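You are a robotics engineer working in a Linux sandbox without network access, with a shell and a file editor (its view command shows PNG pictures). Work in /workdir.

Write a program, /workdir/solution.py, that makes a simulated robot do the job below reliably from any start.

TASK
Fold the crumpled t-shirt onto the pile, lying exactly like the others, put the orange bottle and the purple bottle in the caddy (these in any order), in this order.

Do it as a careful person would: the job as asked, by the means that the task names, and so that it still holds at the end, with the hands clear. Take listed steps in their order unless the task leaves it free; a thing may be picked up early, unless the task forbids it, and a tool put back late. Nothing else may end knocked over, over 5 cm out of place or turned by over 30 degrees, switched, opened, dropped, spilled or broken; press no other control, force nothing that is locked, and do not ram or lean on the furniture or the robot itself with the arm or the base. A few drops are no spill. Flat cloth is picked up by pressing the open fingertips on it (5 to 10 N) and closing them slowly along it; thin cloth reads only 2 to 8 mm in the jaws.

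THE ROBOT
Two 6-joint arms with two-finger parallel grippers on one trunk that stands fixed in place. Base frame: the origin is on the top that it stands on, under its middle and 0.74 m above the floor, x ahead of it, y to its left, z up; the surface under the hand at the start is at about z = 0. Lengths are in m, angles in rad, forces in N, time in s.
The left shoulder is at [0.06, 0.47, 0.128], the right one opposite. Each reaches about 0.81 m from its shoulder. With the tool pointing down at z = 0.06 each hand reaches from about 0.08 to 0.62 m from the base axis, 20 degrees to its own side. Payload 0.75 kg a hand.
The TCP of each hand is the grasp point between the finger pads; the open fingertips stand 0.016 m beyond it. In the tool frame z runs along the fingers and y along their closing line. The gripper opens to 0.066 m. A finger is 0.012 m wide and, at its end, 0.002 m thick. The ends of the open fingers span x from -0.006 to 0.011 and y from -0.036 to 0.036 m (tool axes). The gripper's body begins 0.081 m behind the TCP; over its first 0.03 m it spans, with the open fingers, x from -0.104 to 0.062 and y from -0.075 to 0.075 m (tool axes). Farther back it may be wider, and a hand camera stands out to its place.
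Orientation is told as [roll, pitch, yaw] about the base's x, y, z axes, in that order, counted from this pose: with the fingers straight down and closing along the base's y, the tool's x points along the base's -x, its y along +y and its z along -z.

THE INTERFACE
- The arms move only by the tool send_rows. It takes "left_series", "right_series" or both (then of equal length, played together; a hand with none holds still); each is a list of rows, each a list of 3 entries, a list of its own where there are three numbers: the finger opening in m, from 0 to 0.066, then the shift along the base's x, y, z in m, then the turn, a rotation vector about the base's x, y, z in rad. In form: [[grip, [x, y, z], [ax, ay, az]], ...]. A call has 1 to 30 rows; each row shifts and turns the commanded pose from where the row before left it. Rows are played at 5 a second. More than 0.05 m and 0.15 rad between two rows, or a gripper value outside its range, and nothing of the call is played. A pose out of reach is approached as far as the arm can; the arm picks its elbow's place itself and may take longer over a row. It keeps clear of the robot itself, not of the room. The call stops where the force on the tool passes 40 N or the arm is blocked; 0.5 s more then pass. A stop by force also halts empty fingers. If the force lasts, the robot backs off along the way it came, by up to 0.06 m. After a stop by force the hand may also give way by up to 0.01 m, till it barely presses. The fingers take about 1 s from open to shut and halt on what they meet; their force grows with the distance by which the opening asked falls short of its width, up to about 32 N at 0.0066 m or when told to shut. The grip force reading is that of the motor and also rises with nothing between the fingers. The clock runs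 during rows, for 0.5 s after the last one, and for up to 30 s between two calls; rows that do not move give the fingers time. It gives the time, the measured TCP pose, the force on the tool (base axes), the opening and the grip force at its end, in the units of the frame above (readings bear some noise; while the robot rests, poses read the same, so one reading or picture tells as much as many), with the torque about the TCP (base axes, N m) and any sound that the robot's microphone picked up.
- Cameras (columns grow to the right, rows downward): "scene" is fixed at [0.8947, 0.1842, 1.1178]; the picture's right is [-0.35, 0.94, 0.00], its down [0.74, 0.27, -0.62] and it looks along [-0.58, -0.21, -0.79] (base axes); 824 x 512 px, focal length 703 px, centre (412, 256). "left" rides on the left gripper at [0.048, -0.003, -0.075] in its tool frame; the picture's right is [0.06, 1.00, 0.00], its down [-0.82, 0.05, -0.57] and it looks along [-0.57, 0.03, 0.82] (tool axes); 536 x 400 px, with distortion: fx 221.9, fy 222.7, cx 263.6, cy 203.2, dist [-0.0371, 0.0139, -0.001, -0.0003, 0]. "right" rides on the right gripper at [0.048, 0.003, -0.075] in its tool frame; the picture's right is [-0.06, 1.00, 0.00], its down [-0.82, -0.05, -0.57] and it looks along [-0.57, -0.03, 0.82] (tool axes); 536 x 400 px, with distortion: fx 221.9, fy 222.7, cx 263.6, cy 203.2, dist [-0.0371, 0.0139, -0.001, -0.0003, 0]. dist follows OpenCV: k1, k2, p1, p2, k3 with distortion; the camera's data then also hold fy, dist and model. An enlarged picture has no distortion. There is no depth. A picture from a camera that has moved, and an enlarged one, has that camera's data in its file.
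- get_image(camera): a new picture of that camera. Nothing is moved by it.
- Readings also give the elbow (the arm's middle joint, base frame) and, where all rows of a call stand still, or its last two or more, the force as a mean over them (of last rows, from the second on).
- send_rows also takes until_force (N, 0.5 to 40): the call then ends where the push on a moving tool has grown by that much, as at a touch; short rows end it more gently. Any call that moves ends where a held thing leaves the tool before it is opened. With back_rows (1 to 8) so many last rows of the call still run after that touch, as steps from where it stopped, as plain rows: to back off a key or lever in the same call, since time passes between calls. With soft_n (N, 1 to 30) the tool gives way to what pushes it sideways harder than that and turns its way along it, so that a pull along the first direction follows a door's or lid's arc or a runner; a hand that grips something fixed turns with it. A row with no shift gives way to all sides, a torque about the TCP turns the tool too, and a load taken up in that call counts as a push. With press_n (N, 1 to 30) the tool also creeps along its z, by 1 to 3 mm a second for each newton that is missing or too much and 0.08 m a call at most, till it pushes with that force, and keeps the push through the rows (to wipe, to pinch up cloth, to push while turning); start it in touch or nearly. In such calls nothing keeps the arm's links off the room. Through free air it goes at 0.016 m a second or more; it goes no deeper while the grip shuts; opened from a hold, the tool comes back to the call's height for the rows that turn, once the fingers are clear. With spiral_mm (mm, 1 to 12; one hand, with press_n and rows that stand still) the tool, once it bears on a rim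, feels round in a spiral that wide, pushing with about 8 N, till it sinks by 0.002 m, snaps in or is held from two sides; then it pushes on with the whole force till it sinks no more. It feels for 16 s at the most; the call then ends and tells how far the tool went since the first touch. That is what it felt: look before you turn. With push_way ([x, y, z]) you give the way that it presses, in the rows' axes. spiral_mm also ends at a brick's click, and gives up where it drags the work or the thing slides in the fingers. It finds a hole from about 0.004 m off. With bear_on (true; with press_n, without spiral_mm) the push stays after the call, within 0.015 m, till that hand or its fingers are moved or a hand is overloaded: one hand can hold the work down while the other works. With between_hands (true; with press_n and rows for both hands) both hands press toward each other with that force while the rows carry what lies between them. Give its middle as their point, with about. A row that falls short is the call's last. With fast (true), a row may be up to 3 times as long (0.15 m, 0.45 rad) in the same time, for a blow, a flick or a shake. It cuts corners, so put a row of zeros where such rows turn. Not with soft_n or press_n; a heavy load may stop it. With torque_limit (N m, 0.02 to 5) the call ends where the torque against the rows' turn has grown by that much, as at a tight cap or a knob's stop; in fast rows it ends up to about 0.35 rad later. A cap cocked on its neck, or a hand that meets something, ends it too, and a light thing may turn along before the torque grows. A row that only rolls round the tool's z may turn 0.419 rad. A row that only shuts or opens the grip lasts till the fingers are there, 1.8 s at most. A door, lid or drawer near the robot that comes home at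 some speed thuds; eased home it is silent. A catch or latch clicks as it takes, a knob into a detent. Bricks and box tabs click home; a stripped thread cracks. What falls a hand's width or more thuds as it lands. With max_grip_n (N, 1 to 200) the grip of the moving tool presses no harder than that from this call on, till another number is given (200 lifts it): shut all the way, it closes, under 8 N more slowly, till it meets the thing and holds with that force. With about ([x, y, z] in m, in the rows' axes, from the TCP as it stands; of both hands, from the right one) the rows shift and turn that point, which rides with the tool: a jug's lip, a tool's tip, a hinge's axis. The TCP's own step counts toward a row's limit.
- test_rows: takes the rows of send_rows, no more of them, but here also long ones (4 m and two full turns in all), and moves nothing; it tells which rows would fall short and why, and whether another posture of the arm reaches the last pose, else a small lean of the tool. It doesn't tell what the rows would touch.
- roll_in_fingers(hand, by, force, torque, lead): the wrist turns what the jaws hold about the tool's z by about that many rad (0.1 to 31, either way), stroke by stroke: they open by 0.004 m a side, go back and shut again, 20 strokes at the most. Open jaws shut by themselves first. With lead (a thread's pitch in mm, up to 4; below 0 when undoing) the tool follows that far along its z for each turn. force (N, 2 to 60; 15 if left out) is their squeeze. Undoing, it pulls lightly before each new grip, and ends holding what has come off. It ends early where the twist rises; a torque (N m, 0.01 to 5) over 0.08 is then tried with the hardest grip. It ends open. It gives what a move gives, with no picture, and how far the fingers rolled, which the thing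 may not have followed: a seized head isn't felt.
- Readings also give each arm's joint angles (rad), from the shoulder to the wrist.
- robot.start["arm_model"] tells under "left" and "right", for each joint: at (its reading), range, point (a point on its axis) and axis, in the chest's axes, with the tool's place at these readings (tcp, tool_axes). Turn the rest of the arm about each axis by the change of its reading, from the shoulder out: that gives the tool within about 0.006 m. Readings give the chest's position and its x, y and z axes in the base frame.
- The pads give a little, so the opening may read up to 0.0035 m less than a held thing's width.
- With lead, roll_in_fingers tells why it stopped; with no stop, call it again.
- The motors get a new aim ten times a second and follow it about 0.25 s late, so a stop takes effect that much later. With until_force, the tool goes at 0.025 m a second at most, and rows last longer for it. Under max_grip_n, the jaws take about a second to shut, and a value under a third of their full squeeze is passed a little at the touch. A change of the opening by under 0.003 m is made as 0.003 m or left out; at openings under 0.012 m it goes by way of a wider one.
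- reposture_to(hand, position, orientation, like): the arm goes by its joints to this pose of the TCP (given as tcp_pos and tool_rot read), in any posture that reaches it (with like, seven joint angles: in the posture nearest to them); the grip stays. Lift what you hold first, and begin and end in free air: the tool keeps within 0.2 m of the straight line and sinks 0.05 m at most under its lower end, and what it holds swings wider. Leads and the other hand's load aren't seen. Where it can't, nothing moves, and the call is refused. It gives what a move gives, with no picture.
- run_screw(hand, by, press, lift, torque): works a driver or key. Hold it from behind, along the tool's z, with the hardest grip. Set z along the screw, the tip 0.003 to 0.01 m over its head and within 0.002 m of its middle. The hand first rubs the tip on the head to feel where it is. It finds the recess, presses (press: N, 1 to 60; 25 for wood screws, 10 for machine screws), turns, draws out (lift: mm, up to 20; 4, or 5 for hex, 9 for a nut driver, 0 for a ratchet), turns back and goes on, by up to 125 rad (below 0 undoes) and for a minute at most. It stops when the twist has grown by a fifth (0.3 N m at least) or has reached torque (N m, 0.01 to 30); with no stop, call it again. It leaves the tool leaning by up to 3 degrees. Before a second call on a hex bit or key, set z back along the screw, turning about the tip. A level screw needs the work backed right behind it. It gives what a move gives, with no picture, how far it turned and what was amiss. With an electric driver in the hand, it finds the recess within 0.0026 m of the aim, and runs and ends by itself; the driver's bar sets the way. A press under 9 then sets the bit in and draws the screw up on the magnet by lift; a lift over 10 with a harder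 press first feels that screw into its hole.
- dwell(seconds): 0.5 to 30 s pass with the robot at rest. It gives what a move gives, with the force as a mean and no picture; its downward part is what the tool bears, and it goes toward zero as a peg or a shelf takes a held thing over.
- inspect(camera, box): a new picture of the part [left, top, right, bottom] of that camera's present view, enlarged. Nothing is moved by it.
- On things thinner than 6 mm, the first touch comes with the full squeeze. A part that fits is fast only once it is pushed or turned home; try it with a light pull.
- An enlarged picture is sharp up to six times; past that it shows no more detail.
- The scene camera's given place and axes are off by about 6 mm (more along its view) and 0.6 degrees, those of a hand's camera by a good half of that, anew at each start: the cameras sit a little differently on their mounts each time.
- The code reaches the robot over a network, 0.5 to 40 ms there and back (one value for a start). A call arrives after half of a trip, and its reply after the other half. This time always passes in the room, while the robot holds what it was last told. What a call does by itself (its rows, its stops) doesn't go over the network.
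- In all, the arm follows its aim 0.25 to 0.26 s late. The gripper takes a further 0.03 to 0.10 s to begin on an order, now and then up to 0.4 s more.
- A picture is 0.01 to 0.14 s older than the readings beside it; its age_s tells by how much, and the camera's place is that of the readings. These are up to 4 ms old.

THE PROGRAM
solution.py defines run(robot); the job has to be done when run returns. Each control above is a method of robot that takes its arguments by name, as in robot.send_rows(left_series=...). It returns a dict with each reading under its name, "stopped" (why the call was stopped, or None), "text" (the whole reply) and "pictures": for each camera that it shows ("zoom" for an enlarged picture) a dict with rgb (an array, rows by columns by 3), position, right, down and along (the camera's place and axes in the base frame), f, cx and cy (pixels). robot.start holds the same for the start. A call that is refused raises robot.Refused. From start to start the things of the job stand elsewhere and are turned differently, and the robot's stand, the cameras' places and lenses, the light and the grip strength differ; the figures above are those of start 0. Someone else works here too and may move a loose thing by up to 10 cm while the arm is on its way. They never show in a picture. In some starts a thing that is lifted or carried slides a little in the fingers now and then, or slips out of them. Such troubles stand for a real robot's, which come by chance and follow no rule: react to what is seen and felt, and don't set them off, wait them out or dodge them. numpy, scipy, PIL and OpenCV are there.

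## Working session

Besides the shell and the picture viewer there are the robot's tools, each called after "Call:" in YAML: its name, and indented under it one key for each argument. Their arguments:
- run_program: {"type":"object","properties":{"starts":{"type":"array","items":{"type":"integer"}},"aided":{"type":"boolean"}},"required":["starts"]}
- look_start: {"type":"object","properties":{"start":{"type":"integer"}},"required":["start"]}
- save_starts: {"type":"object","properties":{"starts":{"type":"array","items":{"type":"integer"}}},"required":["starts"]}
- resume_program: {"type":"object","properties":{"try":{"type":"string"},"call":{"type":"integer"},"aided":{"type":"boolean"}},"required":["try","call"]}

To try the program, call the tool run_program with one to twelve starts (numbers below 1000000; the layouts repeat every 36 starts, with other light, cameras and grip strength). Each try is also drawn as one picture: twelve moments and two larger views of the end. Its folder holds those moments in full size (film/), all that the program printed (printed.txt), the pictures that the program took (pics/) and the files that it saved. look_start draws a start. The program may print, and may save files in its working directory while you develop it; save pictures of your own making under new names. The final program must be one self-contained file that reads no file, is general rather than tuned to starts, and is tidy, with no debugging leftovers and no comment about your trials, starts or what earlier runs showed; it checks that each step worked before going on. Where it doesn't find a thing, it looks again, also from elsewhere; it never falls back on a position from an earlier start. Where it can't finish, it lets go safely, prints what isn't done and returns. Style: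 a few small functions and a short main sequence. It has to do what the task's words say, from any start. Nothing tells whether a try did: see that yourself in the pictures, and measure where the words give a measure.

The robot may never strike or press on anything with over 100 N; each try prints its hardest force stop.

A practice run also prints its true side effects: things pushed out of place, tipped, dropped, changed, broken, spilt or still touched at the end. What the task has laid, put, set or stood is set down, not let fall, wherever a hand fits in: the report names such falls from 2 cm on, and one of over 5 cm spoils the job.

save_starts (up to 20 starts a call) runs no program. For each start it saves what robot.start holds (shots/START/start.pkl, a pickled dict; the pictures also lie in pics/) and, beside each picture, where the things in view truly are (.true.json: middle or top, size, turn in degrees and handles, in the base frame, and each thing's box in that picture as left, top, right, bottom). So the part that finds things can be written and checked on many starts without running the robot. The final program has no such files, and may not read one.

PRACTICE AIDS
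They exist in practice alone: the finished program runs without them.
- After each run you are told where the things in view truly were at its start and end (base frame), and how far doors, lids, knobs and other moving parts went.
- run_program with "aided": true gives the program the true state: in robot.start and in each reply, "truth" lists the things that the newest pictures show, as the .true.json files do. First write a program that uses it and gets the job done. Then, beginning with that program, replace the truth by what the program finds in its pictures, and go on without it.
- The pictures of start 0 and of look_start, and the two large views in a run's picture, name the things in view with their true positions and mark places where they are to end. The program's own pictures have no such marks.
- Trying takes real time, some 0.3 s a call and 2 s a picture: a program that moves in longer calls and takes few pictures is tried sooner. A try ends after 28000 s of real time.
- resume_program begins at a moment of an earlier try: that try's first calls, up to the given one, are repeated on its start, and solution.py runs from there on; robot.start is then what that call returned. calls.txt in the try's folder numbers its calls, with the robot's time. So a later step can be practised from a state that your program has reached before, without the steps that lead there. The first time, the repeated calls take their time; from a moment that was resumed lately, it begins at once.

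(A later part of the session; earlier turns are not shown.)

Call:
run_program:
  starts: [266,257,261,262,285,269,284,255,272,278,256,264]
  aided: true

```text
start 266: the program ran to its end; ended at 404 s after 252 calls; force stops 0; side effects: none; picture: runs/067_start266/film.png
truly, at the start (base frame, m): painting t-shirt middle [0.217, 0.073, 0.032], its own corners (two of the hem, then the upper outer ends) [[0.288, 0.11, 0.001], [0.225, 0.073, 0.001], [0.131, 0.144, 0.001], [0.299, 0.026, 0.001]], the middle of its top edge [0.131, 0.059, 0.005], 21% lying open; orange bottle middle [0.362, -0.279, 0.044], turned 124.0 degrees; paint caddy top [0.208, -0.322, 0.004], turned 75.0 degrees; purple bottle middle [0.314, -0.393, 0.044], turned 63.0 degrees; folded t-shirt middle [0.335, 0.422, 0.039], turned 72.0 degrees; folded t-shirt middle [0.328, 0.423, 0.018], turned 70.0 degrees; shirt board middle [0.33, 0.421, 0.004], turned 71.0 degrees; caddy middle [0.208, -0.322, 0.02], turned 75.0 degrees
truly, at the end (base frame, m): painting t-shirt middle [0.353, 0.428, 0.063], its own corners (two of the hem, then the upper outer ends) [[0.293, 0.402, 0.054], [0.316, 0.519, 0.052], [0.3, 0.426, 0.051], [0.308, 0.459, 0.068]], the middle of its top edge [0.228, 0.47, 0.051], 31% lying open; orange bottle middle [0.215, -0.293, 0.048], turned 176.0 degrees; paint caddy top [0.208, -0.322, 0.004], turned 75.0 degrees; purple bottle middle [0.199, -0.352, 0.048], turned 156.0 degrees; folded t-shirt middle [0.335, 0.431, 0.039], turned 74.0 degrees; folded t-shirt middle [0.327, 0.433, 0.018], turned 71.0 degrees; caddy middle [0.208, -0.322, 0.02], turned 75.0 degrees; shirt board middle [0.329, 0.43, 0.004], turned 72.0 degrees
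Looking again: a move was cut short (stopped in row 5 (right hand): the held thing left the tool; the commanded pose is now the measured one)
Looking again: a move was cut short (stopped in row 6 (right hand): the held thing left the tool; the commanded pose is now the measured one)

start 257: the program ran to its end; ended at 350 s after 223 calls; force stops 0; side effects: none; picture: runs/067_start257/film.png
truly, at the start (base frame, m): painting t-shirt middle [0.36, 0.081, 0.032], its own corners (two of the hem, then the upper outer ends) [[0.433, 0.113, 0.001], [0.367, 0.081, 0.001], [0.279, 0.157, 0.001], [0.438, 0.028, 0.001]], the middle of its top edge [0.272, 0.074, 0.005], 20% lying open; orange bottle middle [0.435, -0.262, 0.044], turned 98.0 degrees; paint caddy top [0.27, -0.267, 0.004], turned 87.0 degrees; purple bottle middle [0.368, -0.388, 0.044], turned -3.0 degrees; folded t-shirt middle [0.378, 0.463, 0.039], turned 66.0 degrees; folded t-shirt middle [0.372, 0.46, 0.018], turned 64.0 degrees; caddy middle [0.27, -0.267, 0.02], turned 87.0 degrees; shirt board middle [0.373, 0.462, 0.004], turned 65.0 degrees
truly, at the end (base frame, m): painting t-shirt middle [0.41, 0.453, 0.062], its own corners (two of the hem, then the upper outer ends) [[0.314, 0.414, 0.055], [0.357, 0.533, 0.054], [0.365, 0.442, 0.056], [0.369, 0.498, 0.067]], the middle of its top edge [0.297, 0.512, 0.051], 31% lying open; orange bottle middle [0.269, -0.295, 0.048], turned 165.0 degrees; paint caddy top [0.27, -0.267, 0.004], turned 87.0 degrees; purple bottle middle [0.271, -0.237, 0.048], turned 105.0 degrees; folded t-shirt middle [0.384, 0.465, 0.039], turned 69.0 degrees; caddy middle [0.27, -0.267, 0.02], turned 87.0 degrees; folded t-shirt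 middle [0.378, 0.465, 0.018], turned 67.0 degrees; shirt board middle [0.379, 0.465, 0.004], turned 68.0 degrees

start 261: the program ran to its end; ended at 363 s after 222 calls; force stops 0; side effects: none; picture: runs/067_start261/film.png
truly, at the start (base frame, m): painting t-shirt middle [0.367, 0.071, 0.032], its own corners (two of the hem, then the upper outer ends) [[0.442, 0.099, 0.001], [0.375, 0.07, 0.001], [0.29, 0.152, 0.001], [0.443, 0.014, 0.001]], the middle of its top edge [0.28, 0.068, 0.005], 20% lying open; orange bottle middle [0.437, -0.28, 0.044], turned 154.0 degrees; paint caddy top [0.255, -0.269, 0.004], turned 130.0 degrees; purple bottle middle [0.432, -0.368, 0.044], turned 93.0 degrees; folded t-shirt middle [0.31, 0.427, 0.039], turned 81.0 degrees; folded t-shirt middle [0.303, 0.432, 0.018], turned 79.0 degrees; shirt board middle [0.306, 0.424, 0.004], turned 80.0 degrees; caddy middle [0.255, -0.269, 0.02], turned 130.0 degrees
truly, at the end (base frame, m): painting t-shirt middle [0.34, 0.424, 0.061], its own corners (two of the hem, then the upper outer ends) [[0.245, 0.383, 0.053], [0.294, 0.496, 0.058], [0.304, 0.426, 0.055], [0.307, 0.45, 0.064]], the middle of its top edge [0.225, 0.484, 0.051], 32% lying open; orange bottle middle [0.236, -0.248, 0.048], turned 44.0 degrees; paint caddy top [0.255, -0.269, 0.004], turned 130.0 degrees; purple bottle middle [0.274, -0.296, 0.048], turned 22.0 degrees; folded t-shirt middle [0.322, 0.427, 0.039], turned 71.0 degrees; folded t-shirt middle [0.315, 0.429, 0.018], turned 69.0 degrees; caddy middle [0.255, -0.269, 0.02], turned 130.0 degrees; shirt board middle [0.317, 0.427, 0.004], turned 70.0 degrees

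start 262: the program ran to its end; ended at 371 s after 223 calls; force stops 0; side effects: none; picture: runs/067_start262/film.png
truly, at the start (base frame, m): painting t-shirt middle [0.348, 0.175, 0.032], its own corners (two of the hem, then the upper outer ends) [[0.419, 0.212, 0.001], [0.356, 0.175, 0.001], [0.262, 0.246, 0.001], [0.43, 0.128, 0.001]], the middle of its top edge [0.262, 0.162, 0.005], 21% lying open; orange bottle middle [0.442, -0.206, 0.044], turned 46.0 degrees; paint caddy top [0.269, -0.187, 0.004], turned 123.0 degrees; purple bottle middle [0.426, -0.299, 0.044], turned -87.0 degrees; caddy middle [0.269, -0.187, 0.02], turned 123.0 degrees
truly, at the end (base frame, m): painting t-shirt middle [0.366, 0.53, 0.063], its own corners (two of the hem, then the upper outer ends) [[0.303, 0.45, 0.051], [0.291, 0.586, 0.051], [0.321, 0.517, 0.053], [0.371, 0.494, 0.063]], the middle of its top edge [0.246, 0.535, 0.051], 29% lying open; orange bottle middle [0.248, -0.159, 0.048], turned 138.0 degrees; paint caddy top [0.269, -0.187, 0.004], turned 123.0 degrees; purple bottle middle [0.28, -0.207, 0.048], turned 15.0 degrees; folded t-shirt middle [0.346, 0.526, 0.039], turned 93.0 degrees; folded t-shirt middle [0.335, 0.524, 0.018], turned 91.0 degrees; caddy middle [0.269, -0.187, 0.02], turned 123.0 degrees; shirt board middle [0.341, 0.523, 0.004], turned 92.0 degrees

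start 285: the program ran to its end; ended at 359 s after 223 calls; force stops 0; side effects: none; picture: runs/067_start285/film.png
truly, at the start (base frame, m): painting t-shirt middle [0.276, 0.149, 0.032], its own corners (two of the hem, then the upper outer ends) [[0.35, 0.119, 0.001], [0.28, 0.143, 0.001], [0.273, 0.26, 0.001], [0.293, 0.056, 0.001]], the middle of its top edge [0.209, 0.205, 0.005], 21% lying open; orange bottle middle [0.411, -0.157, 0.044], turned 93.0 degrees; paint caddy top [0.259, -0.178, 0.004], turned 111.0 degrees; purple bottle middle [0.379, -0.256, 0.044], turned 118.0 degrees; caddy middle [0.259, -0.178, 0.02], turned 111.0 degrees
truly, at the end (base frame, m): painting t-shirt middle [0.384, 0.519, 0.06], its own corners (two of the hem, then the upper outer ends) [[0.323, 0.458, 0.053], [0.335, 0.591, 0.052], [0.348, 0.52, 0.051], [0.333, 0.478, 0.059]], the middle of its top edge [0.246, 0.512, 0.051], 32% lying open; orange bottle middle [0.267, -0.203, 0.048], turned 176.0 degrees; purple bottle middle [0.248, -0.149, 0.048], turned -96.0 degrees; folded t-shirt middle [0.338, 0.52, 0.039], turned 95.0 degrees; folded t-shirt middle [0.327, 0.516, 0.018], turned 93.0 degrees; shirt board middle [0.333, 0.517, 0.004], turned 94.0 degrees; caddy middle [0.259, -0.178, 0.02], turned 111.0 degrees

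start 269: the program ran to its end; ended at 356 s after 225 calls; force stops 0; side effects: none; picture: runs/067_start269/film.png
truly, at the start (base frame, m): painting t-shirt middle [0.232, 0.045, 0.032], its own corners (two of the hem, then the upper outer ends) [[0.308, 0.021, 0.001], [0.237, 0.04, 0.001], [0.221, 0.156, 0.001], [0.257, -0.046, 0.001]], the middle of its top edge [0.161, 0.096, 0.005], 21% lying open; orange bottle middle [0.369, -0.221, 0.044], turned 26.0 degrees; paint caddy top [0.236, -0.239, 0.004], turned 76.0 degrees; purple bottle middle [0.33, -0.324, 0.044], turned -83.0 degrees; folded t-shirt middle [0.335, 0.479, 0.039], turned 108.0 degrees; folded t-shirt middle [0.328, 0.472, 0.018], turned 106.0 degrees; shirt board middle [0.333, 0.475, 0.004], turned 107.0 degrees; caddy middle [0.236, -0.239, 0.02], turned 76.0 degrees
truly, at the end (base frame, m): painting t-shirt middle [0.361, 0.489, 0.063], its own corners (two of the hem, then the upper outer ends) [[0.301, 0.439, 0.051], [0.285, 0.505, 0.051], [0.324, 0.56, 0.057], [0.302, 0.507, 0.067]], the middle of its top edge [0.236, 0.48, 0.051], 29% lying open; orange bottle middle [0.23, -0.262, 0.048], turned 102.0 degrees; paint caddy top [0.236, -0.239, 0.004], turned 76.0 degrees; purple bottle middle [0.244, -0.211, 0.048], turned 2.0 degrees; folded t-shirt middle [0.339, 0.485, 0.039], turned 96.0 degrees; folded t-shirt middle [0.329, 0.48, 0.018], turned 94.0 degrees; caddy middle [0.236, -0.239, 0.02], turned 76.0 degrees; shirt board middle [0.335, 0.482, 0.004], turned 95.0 degrees

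start 284: the program ran to its end; ended at 315 s after 212 calls; force stops 0; side effects: none; picture: runs/067_start284/film.png
truly, at the start (base frame, m): painting t-shirt middle [0.367, 0.118, 0.032], its own corners (two of the hem, then the upper outer ends) [[0.446, 0.131, 0.001], [0.374, 0.116, 0.001], [0.308, 0.212, 0.001], [0.43, 0.047, 0.001]], the middle of its top edge [0.281, 0.133, 0.005], 20% lying open; orange bottle middle [0.412, -0.128, 0.044], turned 173.0 degrees; paint caddy top [0.243, -0.204, 0.004], turned 90.0 degrees; purple bottle middle [0.365, -0.312, 0.044], turned 77.0 degrees; caddy middle [0.243, -0.204, 0.02], turned 90.0 degrees
truly, at the end (base frame, m): painting t-shirt middle [0.36, -0.001, 0.015], its own corners (two of the hem, then the upper outer ends) [[0.358, -0.037, 0.061], [0.358, 0.038, 0.044], [0.381, -0.026, 0.021], [0.353, -0.023, 0.011]], the middle of its top edge [0.478, 0.006, 0.002], 25% lying open; orange bottle middle [0.241, -0.228, 0.048], turned -117.0 degrees; purple bottle middle [0.24, -0.174, 0.048], turned 155.0 degrees; folded t-shirt middle [0.328, 0.561, 0.039], turned 63.0 degrees; caddy middle [0.243, -0.204, 0.02], turned 90.0 degrees; folded t-shirt middle [0.322, 0.558, 0.018], turned 62.0 degrees; shirt board middle [0.323, 0.56, 0.004], turned 62.0 degrees
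Not done: laying the shirt neatly on the pile: the pile does not slide within reach of both hands

start 255: the program ran to its end; ended at 356 s after 224 calls; force stops 0; side effects: none; picture: runs/067_start255/film.png
truly, at the start (base frame, m): painting t-shirt middle [0.359, 0.074, 0.032], its own corners (two of the hem, then the upper outer ends) [[0.438, 0.083, 0.001], [0.366, 0.072, 0.001], [0.304, 0.171, 0.001], [0.418, 0.001, 0.001]], the middle of its top edge [0.273, 0.093, 0.005], 21% lying open; orange bottle middle [0.437, -0.242, 0.044], turned 119.0 degrees; paint caddy top [0.258, -0.292, 0.004], turned 90.0 degrees; purple bottle middle [0.35, -0.348, 0.044], turned 19.0 degrees; folded t-shirt middle [0.331, 0.502, 0.039], turned 111.0 degrees; folded t-shirt middle [0.324, 0.497, 0.018], turned 110.0 degrees; shirt board middle [0.328, 0.498, 0.004], turned 111.0 degrees; caddy middle [0.258, -0.292, 0.02], turned 90.0 degrees
truly, at the end (base frame, m): painting t-shirt middle [0.374, 0.512, 0.062], its own corners (two of the hem, then the upper outer ends) [[0.322, 0.459, 0.052], [0.287, 0.576, 0.051], [0.336, 0.473, 0.058], [0.366, 0.472, 0.066]], the middle of its top edge [0.245, 0.489, 0.051], 30% lying open; orange bottle middle [0.256, -0.317, 0.048], turned -171.0 degrees; paint caddy top [0.258, -0.292, 0.004], turned 90.0 degrees; purple bottle middle [0.256, -0.261, 0.048], turned 120.0 degrees; folded t-shirt middle [0.338, 0.507, 0.039], turned 99.0 degrees; caddy middle [0.258, -0.292, 0.02], turned 90.0 degrees; folded t-shirt middle [0.328, 0.499, 0.018], turned 98.0 degrees; shirt board middle [0.334, 0.504, 0.004], turned 98.0 degrees

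start 272: the program ran to its end; ended at 395 s after 250 calls; force stops 0; side effects: none; picture: runs/067_start272/film.png
truly, at the start (base frame, m): painting t-shirt middle [0.321, -0.028, 0.032], its own corners (two of the hem, then the upper outer ends) [[0.401, -0.023, 0.001], [0.328, -0.032, 0.001], [0.271, 0.071, 0.001], [0.377, -0.105, 0.001]], the middle of its top edge [0.237, -0.006, 0.005], 21% lying open; orange bottle middle [0.442, -0.285, 0.044], turned -38.0 degrees; paint caddy top [0.282, -0.269, 0.004], turned 59.0 degrees; purple bottle middle [0.417, -0.356, 0.044], turned -109.0 degrees; folded t-shirt middle [0.305, 0.423, 0.039], turned 76.0 degrees; folded t-shirt middle [0.298, 0.426, 0.018], turned 75.0 degrees; caddy middle [0.282, -0.269, 0.02], turned 59.0 degrees; shirt board middle [0.301, 0.421, 0.004], turned 75.0 degrees
truly, at the end (base frame, m): painting t-shirt middle [0.341, 0.413, 0.06], its own corners (two of the hem, then the upper outer ends) [[0.256, 0.383, 0.053], [0.302, 0.518, 0.051], [0.316, 0.42, 0.055], [0.295, 0.372, 0.059]], the middle of its top edge [0.213, 0.45, 0.051], 32% lying open; orange bottle middle [0.268, -0.295, 0.048], turned -28.0 degrees; paint caddy top [0.282, -0.269, 0.004], turned 59.0 degrees; purple bottle middle [0.297, -0.245, 0.048], turned -58.0 degrees; folded t-shirt middle [0.312, 0.423, 0.039], turned 74.0 degrees; folded t-shirt middle [0.305, 0.425, 0.018], turned 72.0 degrees; caddy middle [0.282, -0.269, 0.02], turned 59.0 degrees; shirt board middle [0.307, 0.422, 0.004], turned 72.0 degrees
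Looking again: the cloth can't be pinched up

start 278: the program ran to its end; ended at 388 s after 242 calls; force stops 0; side effects: none; picture: runs/067_start278/film.png
truly, at the start (base frame, m): painting t-shirt middle [0.238, 0.121, 0.032], its own corners (two of the hem, then the upper outer ends) [[0.313, 0.147, 0.001], [0.245, 0.12, 0.001], [0.163, 0.203, 0.001], [0.312, 0.062, 0.001]], the middle of its top edge [0.15, 0.12, 0.005], 21% lying open; orange bottle middle [0.438, -0.176, 0.044], turned 48.0 degrees; paint caddy top [0.223, -0.236, 0.004], turned 10.0 degrees; purple bottle middle [0.438, -0.265, 0.044], turned 99.0 degrees; caddy middle [0.223, -0.236, 0.02], turned 10.0 degrees
truly, at the end (base frame, m): painting t-shirt middle [0.379, 0.541, 0.062], its own corners (two of the hem, then the upper outer ends) [[0.291, 0.513, 0.052], [0.321, 0.615, 0.054], [0.335, 0.528, 0.055], [0.346, 0.513, 0.063]], the middle of its top edge [0.256, 0.573, 0.051], 30% lying open; orange bottle middle [0.197, -0.237, 0.048], turned 37.0 degrees; paint caddy top [0.223, -0.236, 0.004], turned 10.0 degrees; purple bottle middle [0.256, -0.229, 0.048], turned 57.0 degrees; caddy middle [0.223, -0.236, 0.02], turned 10.0 degrees; folded t-shirt middle [0.358, 0.547, 0.039], turned 75.0 degrees; folded t-shirt middle [0.35, 0.551, 0.018], turned 73.0 degrees; shirt board middle [0.352, 0.547, 0.004], turned 74.0 degrees

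start 256: the program ran to its end; ended at 377 s after 233 calls; force stops 0; side effects: none; picture: runs/067_start256/film.png
truly, at the start (base frame, m): painting t-shirt middle [0.283, 0.006, 0.032], its own corners (two of the hem, then the upper outer ends) [[0.362, 0.019, 0.001], [0.29, 0.003, 0.001], [0.223, 0.099, 0.001], [0.347, -0.065, 0.001]], the middle of its top edge [0.197, 0.019, 0.005], 20% lying open; orange bottle middle [0.371, -0.307, 0.044], turned -54.0 degrees; paint caddy top [0.257, -0.357, 0.004], turned 74.0 degrees; purple bottle middle [0.434, -0.386, 0.044], turned -46.0 degrees; folded t-shirt middle [0.324, 0.429, 0.039], turned 78.0 degrees; folded t-shirt middle [0.317, 0.433, 0.018], turned 76.0 degrees; shirt board middle [0.32, 0.428, 0.004], turned 77.0 degrees; caddy middle [0.257, -0.357, 0.02], turned 74.0 degrees
truly, at the end (base frame, m): painting t-shirt middle [0.355, 0.42, 0.061], its own corners (two of the hem, then the upper outer ends) [[0.257, 0.369, 0.054], [0.294, 0.504, 0.051], [0.356, 0.419, 0.06], [0.334, 0.405, 0.063]], the middle of its top edge [0.235, 0.447, 0.051], 30% lying open; orange bottle middle [0.248, -0.383, 0.048], turned 11.0 degrees; paint caddy top [0.257, -0.357, 0.004], turned 74.0 degrees; purple bottle middle [0.265, -0.326, 0.048], turned 10.0 degrees; folded t-shirt middle [0.325, 0.431, 0.039], turned 77.0 degrees; folded t-shirt middle [0.318, 0.436, 0.018], turned 76.0 degrees; caddy middle [0.257, -0.357, 0.02], turned 74.0 degrees; shirt board middle [0.32, 0.43, 0.004], turned 76.0 degrees
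Looking again: the cloth can't be pinched up

start 264: the program ran to its end; ended at 398 s after 254 calls; force stops 0; side effects: none; picture: runs/067_start264/film.png
truly, at the start (base frame, m): painting t-shirt middle [0.255, 0.171, 0.032], its own corners (two of the hem, then the upper outer ends) [[0.329, 0.141, 0.001], [0.259, 0.165, 0.001], [0.251, 0.282, 0.001], [0.272, 0.078, 0.001]], the middle of its top edge [0.188, 0.227, 0.005], 21% lying open; orange bottle middle [0.401, -0.253, 0.044], turned 137.0 degrees; paint caddy top [0.192, -0.233, 0.004], turned 114.0 degrees; purple bottle middle [0.333, -0.363, 0.044], turned -151.0 degrees; folded t-shirt middle [0.333, 0.493, 0.039], turned 93.0 degrees; shirt board middle [0.329, 0.49, 0.004], turned 92.0 degrees; caddy middle [0.192, -0.233, 0.02], turned 114.0 degrees
truly, at the end (base frame, m): painting t-shirt middle [0.356, 0.496, 0.061], its own corners (two of the hem, then the upper outer ends) [[0.283, 0.435, 0.051], [0.297, 0.57, 0.052], [0.307, 0.559, 0.062], [0.319, 0.495, 0.066]], the middle of its top edge [0.227, 0.494, 0.051], 32% lying open; orange bottle middle [0.199, -0.253, 0.048], turned -129.0 degrees; paint caddy top [0.192, -0.233, 0.004], turned 114.0 degrees; purple bottle middle [0.176, -0.205, 0.048], turned -58.0 degrees; folded t-shirt middle [0.327, 0.5, 0.018], turned 87.0 degrees; caddy middle [0.192, -0.233, 0.02], turned 114.0 degrees; shirt board middle [0.331, 0.496, 0.004], turned 88.0 degrees
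Looking again: the cloth can't be pinched up
```

```bash
cd /workdir && ls && wc -l src/*.py && cat runs/067_start284/log.txt | tail -80
```

```text
__pycache__
dev
final.sh
last.sh
log.txt
ltop.sh
mk.sh
mk2.sh
pics
runs
shots
show.sh
solution.py
src
start0
tools_starts.py
view
  211 src/a_arms.py
  193 src/b_vision.py
  176 src/c_finding.py
   82 src/d_board.py
  171 src/e_bottles.py
  256 src/f_shirt.py
   87 src/g_job.py
 1176 total
[118] fold_shirt.halve:1049 t=177.1 w=1732 | l [407  65  25] F[-1  2  2] g0.0397 | r [408 -65  24] F[-3 -3  0] g0.0403 
[119] look.rise:187 t=178.2 w=1749 | l [411  64 135] F[ 2  0 -2] g0.0397 | r [410 -62 133] F[ 0  1 -3] g0.0403 
[120] shirt_outline.look:426 t=180.2 w=1756 | l [363 241 301] F[ 1 -2 -2] g0.066 | r [ 364 -231  305] F[ 0  0 -3] g0.066 
[123] shirt_outline.look:426 t=181.4 w=1759 | l [356 170 295] F[-3  3 -3] g0.066 | r [ 357 -161  294] F[-3 -3 -2] g0.066 
   truth [[0.358, -0.037, 0.061], [0.358, 0.038, 0.044], [0.381, -0.026, 0.021], [0.353, -0.023, 0.011]] neck [0.478, 0.006, 0.002] top 0.066 corners [[0.467, -0.093, 0.007], [0.473, 0.083, 0.009], [0.274, 0.09, 0.011], [0.275, -0.086, 0.012]]
[126] shirt_onto_pile.rest:192 t=183.9 w=1765 | r [ 282 -295  250] F[4 2 1] g0.066 
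[127] find_board.look:426 t=187.2 w=1769 | l [212 500 315] F[3 1 3] g0.066 
[129] find_board.look:426 t=188.8 w=1771 | l [204 653 307] F[-2 -2 -3] g0.066 
[131] fetch_pile.push_board:621 t=194.8 w=1779 | l [389 682  19] F[1 1 2] g0.066 
[132] fetch_pile.push_board:622 t=195.7 w=1781 | l [392 677   3] F[1 0 2] g0.066 
[133] fetch_pile.push_board:623 t=198.8 w=1785 | l [379 660   0] F[7 7 5] g0.066 
[134] fetch_pile.push_board:625 t=200.4 w=1788 | l [400 687 156] F[ 1  0 -2] g0.066 
push [  0.331   0.562 -27.692] [-0.002  0.   ] [  0.329   0.56  -27.692]
[135] find_board.look:426 t=203.7 w=1791 | l [191 552 319] F[ 1  0 -3] g0.066 
[137] find_board.look:426 t=205.3 w=1794 | l [256 682 308] F[-2 -3 -3] g0.066 
[139] fetch_pile.push_board:621 t=210.9 w=1804 | l [388 678  19] F[1 0 1] g0.066 
[140] fetch_pile.push_board:622 t=211.9 w=1805 | l [391 676   4] F[0 1 2] g0.066 
[141] fetch_pile.push_board:623 t=215.0 w=1808 | l [378 660   0] F[6 6 5] g0.066 
[142] fetch_pile.push_board:625 t=216.6 w=1810 | l [399 686 158] F[ 0  1 -3] g0.066 
push [  0.329   0.561 -27.707] [-0.002  0.   ] [  0.328   0.559 -27.707]
[143] find_board.look:426 t=219.9 w=1813 | l [187 552 319] F[ 0  0 -3] g0.066 
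[145] find_board.look:426 t=221.5 w=1817 | l [254 680 309] F[-2 -3 -4] g0.066 
[147] fetch_pile.push_board:621 t=227.1 w=1824 | l [389 676  20] F[1 1 2] g0.066 
[148] fetch_pile.push_board:622 t=228.0 w=1825 | l [390 675   4] F[1 1 2] g0.066 
[149] fetch_pile.push_board:623 t=231.1 w=1828 | l [377 658   0] F[5 6 5] g0.066 
[150] fetch_pile.push_board:625 t=232.7 w=1830 | l [397 686 155] F[-1 -1 -2] g0.066 
push [  0.329   0.56  -27.564] [-0.002  0.   ] [  0.328   0.558 -27.564]
[151] find_board.look:426 t=236.0 w=1834 | l [189 549 323] F[ 0  1 -3] g0.066 
[153] find_board.look:426 t=237.6 w=1837 | l [253 678 309] F[-3 -2 -3] g0.066 
Not done: laying the shirt neatly on the pile: the pile does not slide within reach of both hands
[155] shirt_onto_pile.do:1165 t=239.3 w=1839 | l [254 679 309] F[-2 -2 -2] g0.066 | r [ 280 -298  251] F[0 0 0] g0.066 
[156] do.let_go:201 t=240.0 w=1840 | l [254 679 309] F[-2 -3 -3] g0.066 | r [ 280 -298  251] F[1 1 0] g0.066 
[157] shirt_onto_pile.rest:192 t=240.8 w=1841 | r [ 281 -299  250] F[3 2 2] g0.066 
back [  0.328   0.56  -27.721] [  0.331   0.562 -27.692]
back [  0.328   0.56  -27.721] [  0.331   0.562 -27.692]
back [  0.328   0.56  -27.721] [  0.331   0.562 -27.692]
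back [  0.328   0.56  -27.721] [  0.331   0.562 -27.692]
[158] do.rest:192 t=242.5 w=1843 | l [280 421 253] F[ 0 -1  2] g0.066 
[159] find_caddy.look:426 t=244.0 w=1844 | r [ 198 -211  223] F[-1 -2  1] g0.066 
[161] find_caddy.look:426 t=246.8 w=1848 | r [ 237 -244  216] F[3 3 1] g0.066 
[163] find_bottle.look:426 t=250.8 w=1854 | r [ 306 -323  164] F[0 0 2] g0.066 
[165] find_bottle.look:426 t=251.9 w=1857 | r [ 363 -315  131] F[-3 -1  0] g0.066 
bottle purple [ 0.366 -0.312] [ 0.369 -0.312]
[167] carry_bottle.grip_bottle:726 t=252.8 w=1858 | r [ 371 -310  124] F[ 0 -1  1] g0.066 
[168] carry_bottle.grip_bottle:727 t=254.1 w=1860 | r [ 370 -311   37] F[0 0 2] g0.066 
[169] carry_bottle.grip_bottle:728 t=256.0 w=1863 | r [ 369 -312   34] F[-1  0  4] g0.0366 
[170] stow_bottle.carry_bottle:757 t=261.3 w=1870 | r [ 245 -177   98] F[-1 -3 -2] g0.0363 
[171] stow_bottle.carry_bottle:759 t=262.2 w=1871 | r [ 246 -176   99] F[-2 -2 -2] g0.0363 
below 0 1446
[173] stow_bottle.set_bottle_down:735 t=263.5 w=1874 | r [ 247 -173   56] F[0 0 2] g0.0363 
[174] stow_bottle.set_bottle_down:736 t=265.2 w=1877 | r [ 246 -174   38] F[ 0 -1 10] g0.0363 
[175] stow_bottle.set_bottle_down:737 t=266.3 w=1879 | r [ 245 -175   36] F[0 0 2] g0.0564 
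[176] stow_bottle.set_bottle_down:738 t=267.7 w=1881 | r [ 244 -177  135] F[ 0  0 -2] g0.0564 
[177] find_caddy.look:426 t=270.8 w=1885 | r [ 204 -206  222] F[ 1  1 -1] g0.0654 
[179] find_caddy.look:426 t=273.6 w=1889 | r [ 234 -246  225] F[3 3 1] g0.0654 
[181] find_bottle.look:426 t=276.4 w=1895 | r [ 243 -239  164] F[ 1 -1  2] g0.0654 
[183] find_bottle.look:426 t=277.5 w=1897 | r [ 240 -181  132] F[-2 -3 -1] g0.0654 
bottle purple [ 0.244 -0.177] [ 0.244 -0.169]
[185] find_caddy.look:426 t=280.8 w=1903 | r [ 207 -202  215] F[ 0  0 -1] g0.0654 
[187] find_caddy.look:426 t=283.6 w=1908 | r [ 236 -243  224] F[4 4 1] g0.0654 
[189] find_bottle.look:426 t=287.5 w=1916 | r [ 407 -339  161] F[-3 -2  1] g0.0654 
[191] find_bottle.look:426 t=288.7 w=1918 | r [ 467 -315  133] F[-4 -2 -1] g0.0654 
bottle orange [ 0.468 -0.315] [ 0.468 -0.315]
[193] carry_bottle.grip_bottle:726 t=289.6 w=1920 | r [ 471 -314  125] F[0 0 2] g0.0654 
[194] carry_bottle.grip_bottle:727 t=291.0 w=1922 | r [ 468 -315   38] F[0 0 1] g0.0654 
[195] carry_bottle.grip_bottle:728 t=292.3 w=1924 | r [ 467 -316   33] F[-4 -2  2] g0.0363 
[196] stow_bottle.carry_bottle:757 t=295.9 w=1930 | r [ 249 -231   99] F[ 3  3 -1] g0.0363 
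[197] stow_bottle.carry_bottle:759 t=296.8 w=1932 | r [ 245 -231  102] F[ 3  4 -1] g0.0363 
below 0 852
[199] stow_bottle.set_bottle_down:735 t=298.0 w=1935 | r [ 245 -231   54] F[0 0 1] g0.0363 
[200] stow_bottle.set_bottle_down:736 t=299.5 w=1938 | r [ 246 -231   37] F[0 0 7] g0.0363 
[201] stow_bottle.set_bottle_down:737 t=300.5 w=1939 | r [ 246 -231   36] F[-1  0  1] g0.0564 
[202] stow_bottle.set_bottle_down:738 t=301.8 w=1941 | r [ 245 -231  136] F[ 0  0 -2] g0.0564 
[203] find_caddy.look:426 t=304.9 w=1945 | r [ 203 -207  223] F[ 0 -2 -2] g0.0654 
[205] find_caddy.look:426 t=307.7 w=1950 | r [ 235 -244  221] F[3 3 2] g0.0654 
[207] find_bottle.look:426 t=310.5 w=1956 | r [ 243 -291  162] F[3 2 1] g0.0654 
[209] find_bottle.look:426 t=311.7 w=1959 | r [ 244 -236  133] F[-2 -3 -1] g0.0654 
bottle orange [ 0.245 -0.231] [ 0.245 -0.224]
[211] rest.rise:187 t=312.6 w=1962 | r [ 245 -233  163] F[ 1  0 -2] g0.0654 
[212] do.rest:192 t=315.1 w=1965 | r [ 281 -298  253] F[ 0  1 -2] g0.0654 
```

```bash
cd /workdir && cat src/d_board.py
```

```text
# ---------------------------------------------------------------- sliding the pile

GYRATION = 0.13
ARM_FOOT = SHOULDER["left"][:2] + [direction(angle) * 0.105 / direction((angle + 22.5) % 45 - 22.5)[0]
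                                   for angle in np.arange(-90, 90, 4.5)]


def pushed(board, push, part=1.0):
    """The board's pose after this part of a push: (metres to its left, degrees of turn)."""
    length, turned = push * part
    return board + (*length * direction(board[2] + turned / 2 + 90), turned)


def best_push(board, cost):
    """The push that ends at the least cost without grazing the foot of the left arm."""
    def grazing(push):
        gaps = [outside(ARM_FOOT, pushed(board, push, part), BOARD).min() for part in np.linspace(0, 1, 9)]
        return np.maximum(0, np.minimum(0.016, gaps[0] + 0.15 * abs(push[0]) * np.linspace(0, 1, 9)) - gaps).max()

    pushes = [vec(length, turned) for length in np.arange(-0.3425, 0.345, 0.005)
              for turned in range(-40, 41, 2) if abs(turned) < 190 * abs(length)]
    return min(pushes, key=lambda push: cost(pushed(board, push)) + 400 * grazing(push) ** 2 + 0.0003 * abs(push[1]))


def push_board(arms, scene, cost, lean):
    """Slides the board with both open fingertips against one of its long sides; gives pictures of it afterwards.

    The hand leans back from the pile by `lean`: a high pile needs more, but steep fingers slide better."""
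    board, push = scene.board, best_push(scene.board, cost)
    side = 90 * np.sign(push[0])
    offset = -GYRATION ** 2 * np.radians(push[1]) / abs(push[0])

    def stop(part, gap, z):
        *centre, angle = pushed(board, push, part)
        place = centre + frame(angle + side) @ vec(-BOARD[1] / 2 - gap, offset)
        return {"left": (at(place, z), tool(angle - 90, lean, angle + side), OPEN)}

    with arms.trying():
        arms.move(stop(0, 0.045, 0.16), stop(0, 0.025, 0.06), stop(0, 0.025, 0.015))
        arms.move(stop(0, 0.025, 0.004), step=0.008)
        arms.move(*4 * [{"left": ()}], *[stop(part, 0, arms.tip("left")[2]) for part in np.linspace(0, 1, 7)],
                  step=0.012, press_n=3, push_way=[0, 0, -1])
        arms.move(stop(1, 0.025, 0.025), stop(1, 0.05, 0.17))
    log("push", board, push, pushed(board, push))
    done = min(np.linspace(0, 1, 7), key=lambda part: np.linalg.norm(stop(part, 0.05, 0)["left"][0] - arms.tip("left")))
    scene.board, cameras = find_board(arms, pushed(board, push, done))
    return cameras


def fetch_pile(arms, scene, edge):
    """Slides the board up to the folded shirt with this outline, where the right hand too reaches over the pile."""
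    def reach(pose):
        return np.hypot(*pose[:2] + frame(pose[2]) @ vec(0.11, -0.075) - SHOULDER["right"][:2])

    def cost(pose):
        crowding = max(0, 0.016 - outside(edge[::5], pose, BOARD).min()) + max(0, 0.278 - pose[0])
        crowding += max(0, 0.15 - np.hypot(*pose[:2] + frame(pose[2]) @ vec(-0.12, 0.08) - SHOULDER["left"][:2]))
        return max(reach(pose), 0.71) + 5 * crowding + 0.002 * max(0, abs(pose[2]) - 12)

    for _ in range(3):
        cameras = push_board(arms, scene, cost, 6)
        if reach(scene.board) < 0.82:
            return cameras
    raise Failed("the pile does not slide within reach of both hands")


def return_pile(arms, scene, home):
    """Slides the board back to where it was."""
    def cost(pose):
        return np.hypot(*pose[:2] - home[:2]) + 0.001 * abs(pose[2] - home[2])

    def back():
        log("back", scene.board, home)
        return np.hypot(*scene.board[:2] - home[:2]) < 0.036 and abs(scene.board[2] - home[2]) < 20

    for _ in range(3):
        if not back():
            push_board(arms, scene, cost, 22)
    if not back():
        raise Failed("the pile is not back in its place")
```

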